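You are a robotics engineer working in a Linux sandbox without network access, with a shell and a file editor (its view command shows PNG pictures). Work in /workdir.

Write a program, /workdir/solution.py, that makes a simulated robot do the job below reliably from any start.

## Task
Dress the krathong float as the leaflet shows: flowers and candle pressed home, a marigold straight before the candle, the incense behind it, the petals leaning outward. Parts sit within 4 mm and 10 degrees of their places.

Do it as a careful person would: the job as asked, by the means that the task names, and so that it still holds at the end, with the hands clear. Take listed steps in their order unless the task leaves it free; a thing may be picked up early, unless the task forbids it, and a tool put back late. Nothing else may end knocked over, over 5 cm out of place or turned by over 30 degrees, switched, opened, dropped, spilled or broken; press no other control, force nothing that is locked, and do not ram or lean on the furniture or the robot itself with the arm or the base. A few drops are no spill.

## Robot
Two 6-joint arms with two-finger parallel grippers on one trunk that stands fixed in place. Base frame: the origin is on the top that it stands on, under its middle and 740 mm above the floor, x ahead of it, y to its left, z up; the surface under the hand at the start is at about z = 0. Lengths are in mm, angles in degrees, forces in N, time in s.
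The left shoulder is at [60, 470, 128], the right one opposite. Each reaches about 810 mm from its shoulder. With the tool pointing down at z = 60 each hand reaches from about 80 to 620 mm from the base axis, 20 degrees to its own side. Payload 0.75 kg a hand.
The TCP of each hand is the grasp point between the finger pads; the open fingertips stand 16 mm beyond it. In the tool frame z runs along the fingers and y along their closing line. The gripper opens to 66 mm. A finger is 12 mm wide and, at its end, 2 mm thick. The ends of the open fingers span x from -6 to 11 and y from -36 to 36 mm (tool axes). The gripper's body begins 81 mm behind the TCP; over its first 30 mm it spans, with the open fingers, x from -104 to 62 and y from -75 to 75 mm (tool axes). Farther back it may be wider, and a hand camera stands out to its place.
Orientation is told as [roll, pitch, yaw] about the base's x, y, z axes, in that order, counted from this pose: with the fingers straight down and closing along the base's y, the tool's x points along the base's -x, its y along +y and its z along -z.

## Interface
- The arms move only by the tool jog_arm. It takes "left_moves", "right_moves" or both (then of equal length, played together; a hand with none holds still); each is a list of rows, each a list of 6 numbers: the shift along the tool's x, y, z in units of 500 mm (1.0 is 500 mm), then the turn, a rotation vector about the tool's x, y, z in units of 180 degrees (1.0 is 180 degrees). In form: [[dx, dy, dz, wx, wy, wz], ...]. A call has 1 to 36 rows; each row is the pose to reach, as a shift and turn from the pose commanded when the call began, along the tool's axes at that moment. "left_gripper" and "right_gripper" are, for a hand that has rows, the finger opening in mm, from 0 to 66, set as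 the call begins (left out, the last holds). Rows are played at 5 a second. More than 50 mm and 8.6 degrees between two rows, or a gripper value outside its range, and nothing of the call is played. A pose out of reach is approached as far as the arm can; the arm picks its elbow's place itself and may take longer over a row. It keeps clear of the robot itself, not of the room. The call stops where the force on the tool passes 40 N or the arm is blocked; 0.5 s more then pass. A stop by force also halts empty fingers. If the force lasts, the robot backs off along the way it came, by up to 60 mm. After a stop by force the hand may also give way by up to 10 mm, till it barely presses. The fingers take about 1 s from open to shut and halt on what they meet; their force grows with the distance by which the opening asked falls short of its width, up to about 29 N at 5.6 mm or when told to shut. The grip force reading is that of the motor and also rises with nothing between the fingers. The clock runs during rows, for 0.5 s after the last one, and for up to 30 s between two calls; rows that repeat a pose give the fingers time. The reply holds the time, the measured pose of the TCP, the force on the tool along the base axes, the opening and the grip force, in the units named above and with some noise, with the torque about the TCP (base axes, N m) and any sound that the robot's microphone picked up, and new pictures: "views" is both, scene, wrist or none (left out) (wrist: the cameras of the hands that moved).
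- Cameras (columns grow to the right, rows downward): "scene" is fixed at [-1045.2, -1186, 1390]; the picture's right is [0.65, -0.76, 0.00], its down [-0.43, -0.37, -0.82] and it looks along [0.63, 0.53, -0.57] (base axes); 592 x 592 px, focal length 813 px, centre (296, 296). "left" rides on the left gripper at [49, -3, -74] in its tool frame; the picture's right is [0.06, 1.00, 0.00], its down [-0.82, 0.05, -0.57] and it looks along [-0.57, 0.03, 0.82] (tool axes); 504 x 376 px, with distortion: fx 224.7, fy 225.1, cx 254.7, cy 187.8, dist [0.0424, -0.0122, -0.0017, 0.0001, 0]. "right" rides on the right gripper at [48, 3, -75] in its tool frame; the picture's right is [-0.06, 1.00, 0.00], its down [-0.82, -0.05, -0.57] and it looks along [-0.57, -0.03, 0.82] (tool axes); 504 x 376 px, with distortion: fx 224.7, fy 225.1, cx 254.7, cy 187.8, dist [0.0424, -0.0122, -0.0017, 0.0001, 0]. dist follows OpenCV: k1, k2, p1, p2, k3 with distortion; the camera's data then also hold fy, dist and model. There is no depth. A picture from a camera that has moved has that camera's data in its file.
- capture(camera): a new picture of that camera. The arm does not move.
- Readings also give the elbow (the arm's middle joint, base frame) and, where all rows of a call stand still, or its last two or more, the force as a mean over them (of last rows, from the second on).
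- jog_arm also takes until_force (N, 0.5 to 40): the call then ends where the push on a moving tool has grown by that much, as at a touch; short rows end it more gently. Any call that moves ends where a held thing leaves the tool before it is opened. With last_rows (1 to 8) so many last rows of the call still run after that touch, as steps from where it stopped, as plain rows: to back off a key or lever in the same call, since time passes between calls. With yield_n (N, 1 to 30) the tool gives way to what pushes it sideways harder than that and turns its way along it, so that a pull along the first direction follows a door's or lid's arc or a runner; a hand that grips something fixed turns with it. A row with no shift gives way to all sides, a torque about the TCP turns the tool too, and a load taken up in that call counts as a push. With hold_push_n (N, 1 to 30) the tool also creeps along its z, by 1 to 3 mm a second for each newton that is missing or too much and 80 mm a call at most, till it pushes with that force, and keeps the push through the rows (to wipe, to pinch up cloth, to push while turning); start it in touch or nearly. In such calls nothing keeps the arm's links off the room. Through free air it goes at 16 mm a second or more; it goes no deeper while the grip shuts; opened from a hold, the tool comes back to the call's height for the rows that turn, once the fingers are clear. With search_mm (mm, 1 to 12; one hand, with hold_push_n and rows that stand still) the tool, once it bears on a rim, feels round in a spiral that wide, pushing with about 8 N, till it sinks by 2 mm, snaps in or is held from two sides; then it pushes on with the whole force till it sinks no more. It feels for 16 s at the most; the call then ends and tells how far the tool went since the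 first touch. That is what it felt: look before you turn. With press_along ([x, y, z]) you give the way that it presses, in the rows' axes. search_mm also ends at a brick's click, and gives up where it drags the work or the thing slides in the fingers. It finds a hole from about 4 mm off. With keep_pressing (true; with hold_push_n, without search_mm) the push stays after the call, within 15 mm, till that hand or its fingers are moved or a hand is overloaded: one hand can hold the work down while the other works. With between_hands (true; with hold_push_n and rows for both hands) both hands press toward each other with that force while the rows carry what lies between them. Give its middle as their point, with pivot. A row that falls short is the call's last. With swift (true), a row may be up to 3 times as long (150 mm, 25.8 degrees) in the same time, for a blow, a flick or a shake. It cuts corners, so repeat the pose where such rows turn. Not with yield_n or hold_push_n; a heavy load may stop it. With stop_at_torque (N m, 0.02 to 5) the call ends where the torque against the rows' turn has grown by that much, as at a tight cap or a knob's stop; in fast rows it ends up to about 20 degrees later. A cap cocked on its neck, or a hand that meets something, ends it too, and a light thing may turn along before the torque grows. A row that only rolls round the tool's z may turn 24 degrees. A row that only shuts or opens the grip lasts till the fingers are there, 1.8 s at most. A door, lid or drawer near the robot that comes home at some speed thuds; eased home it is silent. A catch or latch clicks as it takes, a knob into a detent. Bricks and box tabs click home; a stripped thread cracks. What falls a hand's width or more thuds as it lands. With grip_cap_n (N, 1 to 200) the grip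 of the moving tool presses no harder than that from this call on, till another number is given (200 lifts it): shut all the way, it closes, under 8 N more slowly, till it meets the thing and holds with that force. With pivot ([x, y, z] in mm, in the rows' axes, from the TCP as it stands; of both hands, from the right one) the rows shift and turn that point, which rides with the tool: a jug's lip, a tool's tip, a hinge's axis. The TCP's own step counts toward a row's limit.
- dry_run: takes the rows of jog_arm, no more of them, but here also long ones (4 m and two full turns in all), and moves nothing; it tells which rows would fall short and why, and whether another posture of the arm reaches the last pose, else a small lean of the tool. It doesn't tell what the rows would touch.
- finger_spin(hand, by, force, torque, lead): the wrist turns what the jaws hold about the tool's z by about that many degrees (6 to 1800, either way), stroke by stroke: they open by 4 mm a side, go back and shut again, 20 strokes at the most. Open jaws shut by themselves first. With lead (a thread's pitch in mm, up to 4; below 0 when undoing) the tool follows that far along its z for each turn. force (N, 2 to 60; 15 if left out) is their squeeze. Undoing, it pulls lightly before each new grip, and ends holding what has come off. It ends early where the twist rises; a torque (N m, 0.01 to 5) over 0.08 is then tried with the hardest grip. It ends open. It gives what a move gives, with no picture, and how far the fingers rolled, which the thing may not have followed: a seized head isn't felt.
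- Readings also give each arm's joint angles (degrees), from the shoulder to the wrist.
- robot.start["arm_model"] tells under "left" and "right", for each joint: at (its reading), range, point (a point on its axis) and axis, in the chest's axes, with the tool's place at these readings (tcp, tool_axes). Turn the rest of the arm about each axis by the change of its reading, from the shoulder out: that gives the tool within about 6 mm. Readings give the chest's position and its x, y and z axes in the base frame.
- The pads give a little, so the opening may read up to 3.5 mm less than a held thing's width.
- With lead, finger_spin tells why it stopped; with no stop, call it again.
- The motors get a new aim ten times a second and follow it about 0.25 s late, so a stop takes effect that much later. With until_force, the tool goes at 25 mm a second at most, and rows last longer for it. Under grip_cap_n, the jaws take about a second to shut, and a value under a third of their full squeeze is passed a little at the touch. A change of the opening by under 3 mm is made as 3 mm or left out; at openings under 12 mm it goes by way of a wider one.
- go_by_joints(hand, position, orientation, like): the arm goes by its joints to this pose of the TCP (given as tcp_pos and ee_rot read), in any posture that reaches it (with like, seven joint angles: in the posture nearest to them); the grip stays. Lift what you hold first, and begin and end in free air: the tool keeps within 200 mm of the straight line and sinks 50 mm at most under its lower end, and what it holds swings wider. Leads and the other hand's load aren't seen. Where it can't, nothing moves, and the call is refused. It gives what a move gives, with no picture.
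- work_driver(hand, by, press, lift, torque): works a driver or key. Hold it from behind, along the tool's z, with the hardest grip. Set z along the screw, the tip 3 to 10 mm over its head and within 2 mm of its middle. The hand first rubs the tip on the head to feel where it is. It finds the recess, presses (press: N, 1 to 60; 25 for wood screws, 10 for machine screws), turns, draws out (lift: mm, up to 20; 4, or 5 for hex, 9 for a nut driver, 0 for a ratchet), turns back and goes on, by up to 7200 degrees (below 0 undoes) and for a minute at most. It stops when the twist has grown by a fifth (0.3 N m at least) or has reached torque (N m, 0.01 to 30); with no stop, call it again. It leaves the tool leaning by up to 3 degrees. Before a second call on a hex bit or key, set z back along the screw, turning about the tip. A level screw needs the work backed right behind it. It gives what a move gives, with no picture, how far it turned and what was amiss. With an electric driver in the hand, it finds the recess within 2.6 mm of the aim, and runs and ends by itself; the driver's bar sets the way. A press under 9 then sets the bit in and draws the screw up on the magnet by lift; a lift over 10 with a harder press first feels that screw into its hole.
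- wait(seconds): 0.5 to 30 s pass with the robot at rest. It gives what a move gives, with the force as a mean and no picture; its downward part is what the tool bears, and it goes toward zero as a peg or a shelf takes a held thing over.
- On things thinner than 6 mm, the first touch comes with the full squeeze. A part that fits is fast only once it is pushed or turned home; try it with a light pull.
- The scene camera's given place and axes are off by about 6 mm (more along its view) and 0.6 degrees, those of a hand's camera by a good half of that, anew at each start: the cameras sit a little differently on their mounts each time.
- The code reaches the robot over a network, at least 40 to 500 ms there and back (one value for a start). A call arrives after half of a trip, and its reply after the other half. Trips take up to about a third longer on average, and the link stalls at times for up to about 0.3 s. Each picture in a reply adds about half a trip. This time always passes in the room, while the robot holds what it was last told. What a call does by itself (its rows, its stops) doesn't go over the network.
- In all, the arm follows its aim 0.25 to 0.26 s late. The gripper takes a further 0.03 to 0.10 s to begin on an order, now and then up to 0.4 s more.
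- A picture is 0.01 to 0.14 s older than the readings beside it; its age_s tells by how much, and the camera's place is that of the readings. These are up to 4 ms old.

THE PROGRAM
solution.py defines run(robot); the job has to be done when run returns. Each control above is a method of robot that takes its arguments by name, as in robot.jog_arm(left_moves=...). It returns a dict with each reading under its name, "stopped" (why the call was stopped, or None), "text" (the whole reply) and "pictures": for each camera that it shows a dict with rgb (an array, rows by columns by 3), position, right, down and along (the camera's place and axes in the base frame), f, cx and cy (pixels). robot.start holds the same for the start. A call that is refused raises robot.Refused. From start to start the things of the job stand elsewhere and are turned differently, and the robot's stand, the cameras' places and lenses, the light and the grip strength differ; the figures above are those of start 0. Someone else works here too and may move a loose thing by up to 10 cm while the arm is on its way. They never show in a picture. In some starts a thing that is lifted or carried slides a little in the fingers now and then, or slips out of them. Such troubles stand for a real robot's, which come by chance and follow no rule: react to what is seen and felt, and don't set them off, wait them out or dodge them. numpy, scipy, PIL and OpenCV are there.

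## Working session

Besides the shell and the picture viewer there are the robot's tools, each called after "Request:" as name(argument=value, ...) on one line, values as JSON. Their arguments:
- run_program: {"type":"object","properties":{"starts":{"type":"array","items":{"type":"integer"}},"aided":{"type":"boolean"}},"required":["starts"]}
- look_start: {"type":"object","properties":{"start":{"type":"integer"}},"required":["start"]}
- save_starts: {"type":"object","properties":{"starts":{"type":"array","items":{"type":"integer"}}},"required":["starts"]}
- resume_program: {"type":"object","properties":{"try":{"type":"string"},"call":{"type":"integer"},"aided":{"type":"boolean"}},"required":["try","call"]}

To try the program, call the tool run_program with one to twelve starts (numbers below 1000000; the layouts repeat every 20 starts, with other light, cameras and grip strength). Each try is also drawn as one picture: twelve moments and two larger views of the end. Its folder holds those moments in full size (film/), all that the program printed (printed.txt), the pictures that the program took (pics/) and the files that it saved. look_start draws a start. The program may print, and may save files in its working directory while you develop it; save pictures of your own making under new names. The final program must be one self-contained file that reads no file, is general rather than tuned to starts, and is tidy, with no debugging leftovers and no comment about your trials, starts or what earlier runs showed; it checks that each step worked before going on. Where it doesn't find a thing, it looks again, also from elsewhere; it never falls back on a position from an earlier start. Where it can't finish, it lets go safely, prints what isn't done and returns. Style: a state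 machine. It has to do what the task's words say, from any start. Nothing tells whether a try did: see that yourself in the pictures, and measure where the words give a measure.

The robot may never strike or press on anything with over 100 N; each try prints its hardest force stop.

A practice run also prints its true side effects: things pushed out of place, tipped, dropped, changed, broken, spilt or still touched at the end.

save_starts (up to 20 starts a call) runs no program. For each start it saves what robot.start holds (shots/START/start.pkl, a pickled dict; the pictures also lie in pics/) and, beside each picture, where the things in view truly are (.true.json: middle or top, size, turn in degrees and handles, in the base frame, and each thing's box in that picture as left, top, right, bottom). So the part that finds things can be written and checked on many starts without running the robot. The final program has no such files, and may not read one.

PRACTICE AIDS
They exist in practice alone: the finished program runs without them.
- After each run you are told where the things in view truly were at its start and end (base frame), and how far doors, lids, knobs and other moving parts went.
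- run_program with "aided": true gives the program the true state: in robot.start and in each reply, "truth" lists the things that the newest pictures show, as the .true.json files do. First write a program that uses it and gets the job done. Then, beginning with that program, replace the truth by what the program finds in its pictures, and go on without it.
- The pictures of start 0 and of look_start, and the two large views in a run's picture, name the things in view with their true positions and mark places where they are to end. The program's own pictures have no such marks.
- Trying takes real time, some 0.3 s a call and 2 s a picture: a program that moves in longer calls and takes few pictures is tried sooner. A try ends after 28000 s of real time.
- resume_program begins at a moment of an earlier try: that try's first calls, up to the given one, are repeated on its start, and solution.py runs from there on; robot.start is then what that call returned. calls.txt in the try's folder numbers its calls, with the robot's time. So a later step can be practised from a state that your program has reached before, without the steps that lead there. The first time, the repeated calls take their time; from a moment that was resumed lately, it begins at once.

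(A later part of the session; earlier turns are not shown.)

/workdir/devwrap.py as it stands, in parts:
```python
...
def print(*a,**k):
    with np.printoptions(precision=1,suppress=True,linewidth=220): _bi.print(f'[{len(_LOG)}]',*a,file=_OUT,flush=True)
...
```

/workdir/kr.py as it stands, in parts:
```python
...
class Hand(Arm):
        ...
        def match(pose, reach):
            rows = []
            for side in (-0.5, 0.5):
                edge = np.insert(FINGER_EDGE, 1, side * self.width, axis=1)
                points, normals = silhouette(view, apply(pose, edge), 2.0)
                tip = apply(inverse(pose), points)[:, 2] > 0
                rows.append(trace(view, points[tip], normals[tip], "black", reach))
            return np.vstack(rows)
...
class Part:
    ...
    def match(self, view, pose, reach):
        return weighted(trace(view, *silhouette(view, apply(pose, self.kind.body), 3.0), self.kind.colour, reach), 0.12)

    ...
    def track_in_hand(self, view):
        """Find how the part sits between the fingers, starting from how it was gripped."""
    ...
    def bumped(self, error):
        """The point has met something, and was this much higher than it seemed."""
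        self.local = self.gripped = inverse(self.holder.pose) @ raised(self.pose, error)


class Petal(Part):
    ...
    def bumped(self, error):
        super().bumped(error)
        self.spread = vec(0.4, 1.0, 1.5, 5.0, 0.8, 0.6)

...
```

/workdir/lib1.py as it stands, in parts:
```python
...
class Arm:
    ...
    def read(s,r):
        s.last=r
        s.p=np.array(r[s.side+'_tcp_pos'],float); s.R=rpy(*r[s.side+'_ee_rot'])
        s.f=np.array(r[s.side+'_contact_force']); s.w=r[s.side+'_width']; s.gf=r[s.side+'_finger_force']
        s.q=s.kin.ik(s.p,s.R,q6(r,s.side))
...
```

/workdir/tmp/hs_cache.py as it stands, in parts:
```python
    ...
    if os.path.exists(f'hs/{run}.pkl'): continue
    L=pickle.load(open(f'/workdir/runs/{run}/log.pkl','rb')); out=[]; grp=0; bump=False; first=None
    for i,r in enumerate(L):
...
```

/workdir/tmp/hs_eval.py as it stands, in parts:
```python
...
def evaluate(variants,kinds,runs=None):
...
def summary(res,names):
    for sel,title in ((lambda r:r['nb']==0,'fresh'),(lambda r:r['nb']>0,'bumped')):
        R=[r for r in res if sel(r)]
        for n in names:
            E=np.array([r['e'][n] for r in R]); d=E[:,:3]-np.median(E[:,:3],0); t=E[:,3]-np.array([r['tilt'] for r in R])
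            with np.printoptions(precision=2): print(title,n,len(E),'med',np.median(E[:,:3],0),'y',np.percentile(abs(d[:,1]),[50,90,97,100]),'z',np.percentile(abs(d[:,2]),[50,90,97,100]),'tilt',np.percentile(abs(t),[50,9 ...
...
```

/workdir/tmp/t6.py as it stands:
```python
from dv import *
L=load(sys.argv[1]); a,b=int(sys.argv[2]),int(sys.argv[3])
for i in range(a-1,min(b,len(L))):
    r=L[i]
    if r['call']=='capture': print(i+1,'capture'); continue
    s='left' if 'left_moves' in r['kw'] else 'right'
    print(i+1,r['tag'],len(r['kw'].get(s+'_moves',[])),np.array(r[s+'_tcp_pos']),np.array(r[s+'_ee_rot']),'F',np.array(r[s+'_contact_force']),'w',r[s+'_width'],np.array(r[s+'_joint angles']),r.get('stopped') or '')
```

```bash
cd /workdir/tmp; awk -F'[][]' '$2>=354 && $2<=460' ../runs/037_start44/notes.txt | grep "creep\|probe\|off \[" | cut -c1-100 | head -64 | pr -2 -t -w 160; python t6.py 037_start44 364 370 | cut -c1-200
```

```text
[354] off [ 0.4	 1.7 22.6] turn [ 0.7 -0.3 -0.1]				[392] probe [ 0.5  3.2 -1.2] [-2.6 -3.7	 1.2]
[355] creep [ 1.3 -0.1 -0. ] left over [ 0.2 -2.6 -2.6]				[393] probe [ 0.3  2.2 -1.1] [-4.1 -7.7	 2.2]
[356] creep [ 0.6 -0.3	0.3] left over [-0.   1.5  0. ]				[394] probe [ 0.7  3.1 -1. ] [-3.5 -5.	 4.6]
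[357] off [ 0.8 -1.7  4.2] turn [-1.1  0.3  0. ]				[397] off [ 3.8	 2.5 37.4] turn [-2.6 -0.5 -0.1]
[358] creep [ 0.8  0.4 -0.5] left over [ 0.3 -0.6 -2.8]				[399] off [-0.4 -1.  12.9] turn [-0.3 -0.4 -0.2]
[358] probe [-0.3  0.6 -0.7] [-2.5 -3.1	 2.7]					[400] creep [ 0.4  0.1 -0.3] left over [ 1.3 -1.5 -3.9]
[359] probe [ 0.1  1.9 -0.7] [1.2 1.3 5. ]					[401] creep [ 0.8 -0.4 -0.1] left over [-0.6  0.1 -0.3]
[362] off [ 0.9	 5.4 40.8] turn [ 0.4  0.4 -0.1]				[402] off [ 0.3 -1.   3.2] turn [-0.8 -0.2 -0.3]
[364] off [-0.8 -1.3 10.3] turn [-0.3  0.2 -0.1]				[403] creep [ 0.7  0.2 -0.4] left over [-1.3 -1.1 -2.4]
[365] creep [ 0.2  0.  -0.4] left over [ 1.   0.6 -2. ]				[403] probe [ 1.3  1.1 -1.1] [-2.1 -4.5	 1.2]
[366] creep [ 0.7 -0.1 -0.4] left over [-0.9  0.8  1.3]				[404] probe [ 1.   1.1 -1.1] [-4.3 -8.3	 1.8]
[367] off [ 1.2 -1.   3.4] turn [-0.8  0.2 -0.2]				[405] probe [ 0.9  1.8 -1.1] [-3.8 -6.1	 4.1]
[368] creep [ 0.8  0.4 -0.3] left over [-0.7 -2.3 -3.4]				[408] off [ 2.	 1.9 25.5] turn [-0.6  0.4 -1.8]
[368] probe [ 0.7  2.3 -0.1] [ 0.  -0.7	 1.3]					[410] off [ 0.4 -1.2 14.1] turn [-0.6 -0.2  0.1]
[369] probe [ 0.4  2.5 -0.7] [-4.6 -8.1	 1.4]					[411] creep [ 0.6  0.3 -0.3] left over [ 1.1 -1.5 -3.2]
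[370] probe [ 0.5  3.2 -0.7] [-0.3 -2.1	 4.8]					[412] creep [ 0.7 -0.4 -0.1] left over [0.4 1.8 1.1]
[373] off [ 1.5	 2.3 25.9] turn [-0.7  0.6 -0.8]				[413] off [ 0.2 -1.8  3.2] turn [-1.2  0.1  0.1]
[375] off [ 0.4 -1.8 10.6] turn [-0.4 -0.   0.2]				[414] creep [ 0.7  0.  -0.5] left over [ 0.9 -0.9 -2.1]
[376] creep [ 0.2  0.3 -0.4] left over [ 1.1 -0.1 -2.1]				[414] probe [ 0.   0.2 -1.4] [-5.  -9.3	 1.1]
[377] creep [ 0.6 -0.2 -0.3] left over [-1.  -2.4 -2.9]				[415] probe [ 0.4  0.6 -1.4] [-3.1 -5.3	 3.4]
[378] off [1.5 2.2 6.8] turn [ 0.1  0.1 -0.4]					[416] probe [ 0.9  3.5 -1.5] [1.  1.5 6. ]
[379] creep [ 1.  -0.	0.3] left over [ 0.2 -1.5 -2.9]				[420] off [-0.9 -1.9 41.9] turn [-0.5 -0.1  0.5]
[379] probe [-0.2  1.  -0.6] [-4.3 -8.2	 1.6]					[422] off [-0.3	 3.7 21.9] turn [ 0.6 -0.1 -0. ]
[380] probe [-0.6  2.7 -0.8] [-4.8 -8.2	 3.8]					[423] creep [ 1.2 -0.5	0.3] left over [ 0.3 -1.6 -2.5]
[381] probe [-0.4  4.2 -0.7] [-2.  -4.4	 6. ]					[424] creep [ 0.7 -0.2	0.1] left over [-0.3  1.9  1.8]
[385] off [-1.2 -1.9 35.5] turn [-0.7  0.1  0.3]				[425] off [ 0.9 -2.   1.9] turn [-1.6  0.2 -0.1]
[387] off [-0.9	 2.  23.8] turn [ 0.4 -0.1  0.1]				[426] creep [ 0.7  0.7 -0.7] left over [-0.1  0.5 -2.1]
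[388] creep [ 1.4 -0.4 -0.1] left over [-0.1 -2.6 -1. ]				[426] probe [-0.2  0.9 -1.4] [-2.7 -5.5	 2. ]
[389] creep [ 0.5 -0.3	0.3] left over [0.2 0.7 1.3]				[427] probe [-0.3  1.9 -1.4] [-0.7 -1.7	 4.2]
[390] off [-0.	-2.7  0. ] turn [-1.8  0.3  0.3]				[430] off [ 3.8	 4.2 31.2] turn [-1.8 -0.4 -1.1]
[391] creep [ 0.4  0.3 -0.8] left over [ 0.  -1.2 -2.9]				[432] off [-0.8 -0.2 15.3] turn [ 0.  -0.1  0.1]
[391] probe [ 0.6  1.9 -0.6] [-3.3 -4.	 0.2]					[433] creep [ 0.6 -0.1 -0.3] left over [ 1.5 -0.4 -1.1]
364 capture
365 creep<align 3 [274.7  79.6 135.5] [ -3.3 -28.3 124.2] F [-3.8 -7.4  0. ] w 3.8 [ 60.9  38.2   0.   54.8  24.6  71.9 -67.1] 
366 creep<align 4 [276.6  80.3 127.6] [ -2.9 -27.8 123.7] F [-5.3 -9.9 -2.7] w 3.8 [ 60.9  39.    0.   54.6  24.3  71.7 -66.9] 
367 capture
368 creep<enter 4 [277.   82.7 124.4] [ -2.9 -28.3 123.4] F [ 0.  -0.7  1.3] w 3.8 [ 60.9  39.5   0.   54.6  24.7  71.  -66.9] 
369 lean_on<enter 2 [276.9  83.  123.7] [ -2.7 -28.3 123.4] F [-4.6 -8.1  1.4] w 3.8 [ 60.9  39.6   0.   54.5  24.8  71.1 -66.9] 
370 lean_on<enter 2 [277.   83.5 123.7] [ -2.8 -28.4 123.3] F [-0.3 -2.1  4.8] w 3.8 [ 60.9  39.7   0.   54.5  24.9  71.  -66.9] 
```

```bash
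cd /workdir/tmp; python hs_cache.py $(cd ../runs; ls -d 037*) >/dev/null; cat > q3.py <<'E'
from hs_eval import *
import kr,re
def fn(p,v,s):
    if s['bump']: p.gripped=s['gripped']; p.bumped(0); p.gripped=s['gripped']; p.local=s['local']
    p.track_in_hand(v); return 1
res=evaluate({'b':(kr,fn)},['petal'],sys.argv[1:]); summary(res,['b'])
groups={(r['name'].split(':')[0],r['grp']) for r in res if r['nb']}
for r in res:
    run,n=r['name'].split(':')
    if (run,r['grp']) in groups:
        T=open('/workdir/runs/'+run.replace('_','_start')+'/notes.txt').read().split('\n'); n=int(n)
        x=[l.split('] ',1)[1] for l in T if re.match(r'\[(%d|%d|%d|%d|%d)\] (probe|sunk)'%tuple(range(n+1,n+6)),l)]
        o=[l.split('] ',1)[1] for l in T if l.startswith(f'[{n}] off')]
        print(r['name'],r['nb'],'tilt',r['tilt'],r['e']['b'][:4],o[0], ' '.join(x) if float(o[0].split(']')[0].split()[-1].strip('['))<9 else '')
E
python q3.py 037 | cut -c1-250
```

```text
fresh b 145 med [-0.81 -0.05  0.78] y [ 0.47  1.16  1.57 10.65] z [0.39 1.04 1.74 3.72] tilt [0.78 1.55 1.82 2.09]
bumped b 18 med [-0.53 -0.18  0.91] y [0.53 6.44 7.35 7.48] z [0.29 0.65 0.7  0.71] tilt [0.79 1.43 1.61 1.77]
037_15:381 0 tilt 2 [-0.4 -1.  -0.2  0.8] off [ 1.4 -0.6 26.1] turn [ 0.8 -0.2  0. ] 
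037_15:383 0 tilt 1 [-0.8 -0.9  0.   0.2] off [-0.6 -0.7 14.9] turn [ 0.2  0.  -0.3] 
037_15:386 0 tilt 2 [-1.  -1.2 -0.2  0.9] off [1.9 0.  6.2] turn [ 0.9  0.3 -0. ] probe [ 0.  -2.2  0.6] [-2.7  3.9 10.8] probe [ 0.8 -4.2  0.3] [-4.   6.5 12.7]
037_15:392 1 tilt 2 [-0.4 -0.1  0.3  1.5] off [-2.  -0.2 16.7] turn [ 0.1  1.5 -0.7] 
037_15:395 1 tilt 4 [-0.8 -0.5  0.5  2.6] off [-0.9 -0.9  2.4] turn [ 1.3  2.2 -0.8] probe [ 0.5 -0.2 -1.2] [ 0.  -0.3  1.7] probe [-0.7  1.  -4.5] [-2.5  1.6  0.3] sunk -8.6 [ 0.7 -1.5  2.7] 4.9 sunk -12.19 [ 1.1 -1.4  2.2] 4.9 sunk -16.67 [-0.9 -0.
037_15:435 0 tilt 2 [-1.5 -0.6  1.5  1.1] off [ 3.  -0.4 29.5] turn [ 0.4 -0.9 -0.5] 
037_15:437 0 tilt 1 [-0.7 -0.9  0.8  0.1] off [ 2.6  1.7 16.2] turn [0.1 0.1 0.4] 
037_15:440 0 tilt 2 [-0.4 -0.1  1.1  1.2] off [ 0.8 -1.6  4.8] turn [0.7 1.  0.7] probe [ 1.2 -2.9 -1. ] [-0.1  2.3  2.8] probe [ 1.3 -2.7 -1.1] [-0.6  4.   8.4]
037_15:446 1 tilt 1 [-0.5 -0.9  0.8  0.1] off [ 0.9  0.4 17.2] turn [0.1 0.  0.2] 
037_15:448 1 tilt 3 [-0.5 -0.3  1.6  1.7] off [-0.2  1.   4.2] turn [1.6 0.6 0.2] probe [ 0.2 -1.8 -1.2] [0.  2.  4.2] probe [ 0.3 -1.7 -1.3] [-1.9  4.8  5.2]
037_15:454 2 tilt 2 [-0.3 -0.7  1.6  0.2] off [-0.1 -1.6 16.4] turn [0.  0.2 0.1] 
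037_15:457 2 tilt 3 [-0.4 -0.2  0.9  1.5] off [ 0.1 -0.2  5.9] turn [ 1.4  0.5 -0.1] probe [ 0.9 -1.7 -1. ] [0.4 0.6 7.4] probe [ 0.8 -1.8 -1.1] [-2.7  4.1  9.8]
037_15:463 3 tilt 2 [-0.9 -0.8  0.8  0.7] off [-0.8  0.2 28.1] turn [ 0.6  0.5 -0.1] 
037_15:465 3 tilt 1 [-1.2 -0.2  1.3  0.1] off [ 1.  -0.6 16.7] turn [ 0.  -0.1  0.3] 
037_15:468 3 tilt 2 [-0.6 -0.5  0.9  1.2] off [-0.3 -0.5  6. ] turn [1.  0.5 0.3] probe [ 0.2  1.2 -4.5] [1.  0.3 2.3] sunk -7.05 [ 0.8 -2.   2.3] 4.6 sunk -9.82 [ 0.6 -1.8  2.9] 4.6 sunk -16.89 [ 0.5 -0.5  2.8] 4.6
037_43:412 0 tilt 2 [-1.5 10.6  1.   1. ] off [-0.7  2.1 26.8] turn [0.8 0.6 0.7] 
037_43:414 0 tilt 1 [-1.2  9.1  0.9  0.7] off [-1.5  1.2 16. ] turn [0.4 0.5 0.7] 
037_43:417 0 tilt 2 [-1.1  8.4  1.3  1.6] off [-1.6  1.6  4.4] turn [1.3 0.9 1.5] probe [ 0.3 -0.6 -0.7] [-2.5  3.2  5.3] probe [ 0.4 -0.7 -0.8] [-1.8  3.   5.9]
037_43:423 1 tilt 1 [-1.   7.3  1.5  0.4] off [-1.2  1.6 15.4] turn [0.4 0.1 0.7] 
037_43:426 1 tilt 2 [-0.4  7.   0.7  1.5] off [-1.1  1.   4.1] turn [1.3 0.8 1. ] probe [ 0.5 -1.3 -1.1] [-2.3  4.3  4.9] probe [ 0.5 -1.4 -1.3] [-1.1  4.   7.1]
037_43:432 2 tilt 1 [-0.1  5.9  1.1  0.3] off [-0.7  0.8 15.9] turn [0.2 0.  0.8] 
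037_43:434 2 tilt 1 [-1.   3.9  0.4  1.1] off [-2.1  2.6  6.5] turn [1.  0.4 2.3] probe [ 1.3 -2.1 -1.9] [-2.8  4.2  1.4] probe [ 2.1 -2.5 -3. ] [-2.  3.  2.] probe [ 2.2 -2.6 -3.3] [-1.1  2.7  5.1] sunk -7.24 [0.6 0.1 5.5] 4.6 sunk -10.94 [0.3 0.  7
037_43:443 3 tilt 1 [-1.   1.1  0.8  0.5] off [-4.  -0.7 30.2] turn [0.2 0.2 1.9] 
037_43:445 3 tilt 1 [-0.5  0.7  1.4  0.5] off [-0.9 -0.3 15.6] turn [0.1 0.5 0.3] 
037_43:448 3 tilt 2 [-0.7  0.1  1.1  1.4] off [ 0.1 -1.4  4.9] turn [1.  0.9 0.3] probe [ 1.   0.2 -2.9] [-1.6  0.8  1.1] probe [ 1.1  0.4 -5.1] [-0.6  1.6  1.5] sunk -7.34 [-0.9 -0.1  3. ] 4.6 sunk -11.23 [-0.2  0.   2.6] 4.6 sunk -17.82 [-1.8  1.4 
037_43:535 0 tilt 3 [-1.   0.   1.3  2.9] off [ 0.3  6.5 23.9] turn [ 2.4 -1.9 -0.4] 
037_43:537 0 tilt 1 [-0.3  0.6  1.4  0.2] off [ 1.7  0.2 17.6] turn [-0.  -0.2  0. ] 
037_43:539 0 tilt 2 [-1.3 -0.4  1.4  1.5] off [-0.6  1.5  5.5] turn [1.5 0.4 0.2] probe [ 0.  -4.1 -0.6] [-1.   1.5  1.3] probe [ 0.  -4.1 -0.9] [-1.1  4.5  4.3]
037_43:545 1 tilt 1 [-0.5 -0.2  0.9  0.1] off [ 0.3  1.6 16.1] turn [-0.   0.1  0.5] 
037_43:548 1 tilt 1 [-0.5 -0.7  1.4  0.8] off [ 0.4 -0.3  4.6] turn [ 0.8  0.1 -0. ] probe [-0.3 -0.9 -3.1] [-0.6  4.2 -0.5] probe [-0.5 -0.9 -5.2] [0.3 2.4 1.5] sunk -9.53 [-0.1 -0.6  1.9] 4.6 sunk -12.78 [ 0.9 -0.4  2.6] 4.6 sunk -17.78 [-0.6 -0.2 
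```

```bash
cd /workdir; ls; wc -l src/*.py; cat build.py
```

```text
__pycache__
build.py
devwrap.py
kr.py
lib0.py
lib1.py
pics
runs
shots
solution.py
src
start0
tmp
vis0.py
   106 src/a_geom.py
   145 src/b_arm.py
   267 src/c_vision.py
   139 src/d_hand.py
   271 src/e_parts.py
   272 src/f_things.py
   276 src/g_plan.py
   555 src/h_job.py
  2031 total
import sys,glob,re
# build.py final | dev [extra file]
src=''.join(open(f).read() for f in sorted(glob.glob('/workdir/src/*.py')))
if sys.argv[1]=='final': open('/workdir/solution.py','w').write(re.sub(r'(?m)^ *note\(.*\n','',src).rstrip()+'\n')
else:
    open('/workdir/kr.py','w').write(src+'\ndef note(*a): pass\n')
    extra=open(sys.argv[2]).read() if len(sys.argv)>2 else ''
    open('/workdir/solution.py','w').write(src+'\n'+extra+'\n'+open('/workdir/devwrap.py').read())
```

```bash
cd /workdir; cat src/a_geom.py src/b_arm.py
```

```text
"""Dress a krathong float with two arms, guided by the hand cameras."""
import copy
import itertools
from dataclasses import dataclass

import cv2
import numpy as np
from scipy.optimize import least_squares
from scipy.spatial.transform import Rotation

# ---------------------------------------------------------------- geometry
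# Lengths are in mm and angles in degrees. A pose is a 4 x 4 matrix.

UP = np.array([0.0, 0.0, 1.0])


def vec(*values):
    return np.array(values, float)


def length(v):
    return float(np.linalg.norm(v))


def unit(v):
    return np.asarray(v, float) / max(length(v), 1e-9)


def wrap(angle):
    return (angle + 180.0) % 360.0 - 180.0


def heading(v):
    return float(np.degrees(np.arctan2(v[1], v[0])))


def shift(x, y=None, z=None):
    pose = np.eye(4)
    pose[:3, 3] = x if y is None else (x, y, z)
    return pose


def _turn(i, j, angle):
    c, s = np.cos(np.radians(angle)), np.sin(np.radians(angle))
    pose = np.eye(4)
    pose[i, i], pose[i, j], pose[j, i], pose[j, j] = c, -s, s, c
    return pose


def rot_x(angle):
    return _turn(1, 2, angle)


def rot_y(angle):
    return _turn(2, 0, angle)


def rot_z(angle):
    return _turn(0, 1, angle)


def rot(rotvec):
    pose = np.eye(4)
    pose[:3, :3] = cv2.Rodrigues(np.radians(np.asarray(rotvec, float)))[0]
    return pose


def rotvec_of(pose):
    return Rotation.from_matrix(pose[:3, :3]).as_rotvec(degrees=True)


def inverse(pose):
    out = np.eye(4)
    out[:3, :3] = pose[:3, :3].T
    out[:3, 3] = -pose[:3, :3].T @ pose[:3, 3]
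    return out


def apply(pose, points):
    return np.asarray(points, float) @ pose[:3, :3].T + pose[:3, 3]


def nudge(pose, change, about=None):
    """The pose shifted by change[:3] and turned by change[3:], both along the outer axes."""
    about = pose[:3, 3] if about is None else about
    return shift(about + change[:3]) @ rot(change[3:]) @ shift(-about) @ pose


def difference(a, b):
    """The shift and turn that take pose b to pose a."""
    return np.r_[a[:3, 3] - b[:3, 3], rotvec_of(a @ inverse(b))]


def raised(pose, height):
    return shift(0, 0, height) @ pose


def flat(x, y, yaw):
    return shift(x, y, 0.0) @ rot_z(yaw)


def hand_pose(position, yaw, lean=0.0):
    """Fingers down with the camera looking toward yaw, leaning forward by lean."""
    return shift(position) @ rot_z(yaw) @ rot_y(180.0 - lean)


# ---------------------------------------------------------------- the arms

UPPER_ARM, FOREARM, HAND = vec(60.0, 0.0, 300.0), 300.0, 199.7
JOINT_LOW = vec(-170, -98, 24, -165, -100, -168)
JOINT_HIGH = vec(170, 66, 160, 165, 121, 168)
STIFFNESS = np.radians(vec(43, 265, 227, 10.4, 37, 10.4))      # N m per degree
PLAY = vec(0.22, 0.7, 0.45, 0.05, 0.05, 0.35)                  # half the friction band, degrees


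class Trouble(Exception):
    """A step did not work out; the text says how."""


class Arm:
    """One arm. Its poses are as the motors read them; see Hand for true ones."""

    def __init__(self, robot, side):
        self.robot, self.side = robot, side
        self.signs = vec(-1, 1, 1, -1, 1, -1) if side == "left" else np.ones(6)
        self.shoulder = robot.start["chest position"] + vec(*robot.start["arm_model"][side]["point"][1])
        self.take(robot.start)
        self.command = self.read.copy()
        self.snapped = False
        self.sag = np.zeros(6)      # what the aim of each joint has to add for it to get there
        self.load = np.zeros(6)     # where each joint's aim lies in its friction band, -1 to 1
        self.lags = []              # by how much the joints trailed their aims after each step of a creep

    def take(self, reply):
        def reading(name):
            return np.array(reply[f"{self.side}_{name}"], float)
        roll, pitch, yaw = reading("ee_rot")
        self.read = shift(reading("tcp_pos")) @ rot_z(yaw) @ rot_y(pitch) @ rot_x(roll) @ rot_y(180)
        self.joints = reading("joint angles")[[0, 1, 3, 4, 5, 6]] * self.signs
        self.force = reading("contact_force")
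        self.width = float(reading("width"))
        self.reply = reply

    def frames(self, q):
        waist = shift(self.shoulder) @ rot_z(q[0])
        upper = waist @ rot_y(q[1])
        elbow = upper @ shift(UPPER_ARM) @ rot_y(q[2])
        roll = elbow @ shift(0, 0, FOREARM) @ rot_z(q[3])
        wrist = roll @ rot_y(q[4])
        return waist, upper, elbow, roll, wrist, wrist @ shift(0, 0, HAND) @ rot_z(q[5])

    def forward(self, q):
        return self.frames(q)[-1]

    def solve(self, pose):
        """Joint angles for a pose, elbow up; the arm stretches toward one that is too far."""
        wrist = pose[:3, 3] - HAND * pose[:3, 2] - self.shoulder
        upper, offset = length(UPPER_ARM), np.arctan2(UPPER_ARM[0], UPPER_ARM[2])
        bend = np.arccos(np.clip((wrist @ wrist - upper ** 2 - FOREARM ** 2) / (2 * upper * FOREARM), -1, 1))
        lift = np.arctan2(length(wrist[:2]), wrist[2]) - np.arctan2(FOREARM * np.sin(bend),
                                                                    upper + FOREARM * np.cos(bend))
        q = [heading(wrist), np.degrees(lift - offset), np.degrees(bend + offset)]
        m = (rot_y(-q[1] - q[2]) @ rot_z(-q[0]) @ pose)[:3, :3]
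        return np.r_[q, np.degrees([np.arctan2(m[1, 2], m[0, 2]), np.arccos(np.clip(m[2, 2], -1, 1)),
                                    np.arctan2(m[2, 1], -m[2, 0])])]

    def margin(self, pose):
        """Degrees by which the pose stays inside the joints' useful ranges."""
        q = self.solve(pose)
        return float(min((q - JOINT_LOW).min(), (JOINT_HIGH - q).min(), q[4] - 15.0))

    def send(self, poses, grip=None, **options):
        """Play commanded poses as rows and keep track of the command and the joints' friction."""
        before, aim_before, self.lags = self.joints, self.solve(self.command), []
        steps = [inverse(self.command) @ pose for pose in poses]
        options[f"{self.side}_moves"] = [np.r_[s[:3, 3] / 500, rotvec_of(s) / 180].tolist() for s in steps]
        if grip is not None:
            options[f"{self.side}_gripper"] = float(grip)
        self.take(self.robot.jog_arm(**options))
        self.snapped |= "snap" in self.reply["text"]
        if self.reply["stopped"] or "out of reach" in self.reply["text"]:
            self.command, self.load = self.read.copy(), np.zeros(6)
            raise Trouble(f"the {self.side} arm stopped: {self.reply['stopped'] or 'out of reach'}")
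        self.command = poses[-1]
        slip = self.solve(self.command) - aim_before - (self.joints - before)
        self.load = np.clip(self.load + slip / PLAY, -1, 1)

    def play(self, aims, **options):
        """Command these joint angles in turn, in rows and calls of a size that the robot takes."""
        poses, last = [], self.command
        for goal in map(self.forward, aims):
            change = difference(goal, last)
            count = int(max(length(change[:3]) / 48, length(change[3:]) / 8.4)) + 1
            poses += [nudge(last, change * k / count) for k in range(1, count + 1)]
            last = goal
        while poses:
            count = 1
            while count < min(len(poses), 36) and length(difference(poses[count], self.command)[3:]) < 165:
                count += 1
            self.send(poses[:count], **options)
            poses = poses[count:]

    def follow(self, path, touching=False, **options):
        """Pass through read poses, with each joint's aim led across its friction band."""
        q, load, aims = self.solve(self.read), self.load, []
        if not touching:
            self.sag = self.solve(self.command) - q - load * PLAY
        load = load * (np.abs([self.solve(pose) - q for pose in path]).max(axis=0) > 0.01)
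        for pose in path:
            step = self.solve(pose) - q
            q, load = q + step, np.where(np.abs(step) > 0.05, np.sign(step), load)
            aims.append(q + self.sag + load * PLAY)
        self.play(aims, **options)
        self.load = load

    def bear(self, path, point, force, bias=0.0):
        """Pass through read poses while a point of the tool pushes with this force."""
        aims = []
        for pose in path:
            q = self.solve(pose)
            torques = [np.cross(apply(pose, point) - frame[:3, 3], force) @ frame[:3, axis] / 1000
                       for frame, axis in zip(self.frames(q), (2, 1, 1, 2, 1, 2))]
            aims.append(q + self.sag + torques / STIFFNESS + np.sign(torques) * PLAY * (0, 1, 0, 0, 0, 0) + bias)
        self.play(aims)
        self.load = np.zeros(6)

    def lean_on(self, depth):
        """Aim the shoulder lower by about this much, to tell a joint that sticks from a touch."""
        reach = length((self.read[:3, 3] - self.shoulder)[:2])
        self.play([self.solve(self.command) + vec(0, np.degrees(depth / reach), 0, 0, 0, 0)] * 2)

    def relax(self):
        """Stop pushing and stay in place."""
        self.bear([self.read] * 2, np.zeros(3), np.zeros(3))

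    def grip(self, opening, **options):
        self.send([self.command] * 2, grip=opening, **options)

    def straight(self, start, goal, step):
        """Poses on a straight line; the hand turns the way that its joints allow."""
        q0, q1 = self.solve(start), self.solve(goal)
        turn = max(length(difference(goal, start)[3:]), abs(q1[5] - q0[5] - q1[0] + q0[0]))
        count = int(max(length(goal[:3, 3] - start[:3, 3]) / step, turn / 7.0)) + 1
        path = []
        for t in np.arange(1, count + 1) / count:
            pose = nudge(start, difference(goal, start) * t) if turn < 20 else self.forward(q0 + (q1 - q0) * t)
            pose[:3, 3] = start[:3, 3] * (1 - t) + goal[:3, 3] * t
            path.append(pose)
        return path
```

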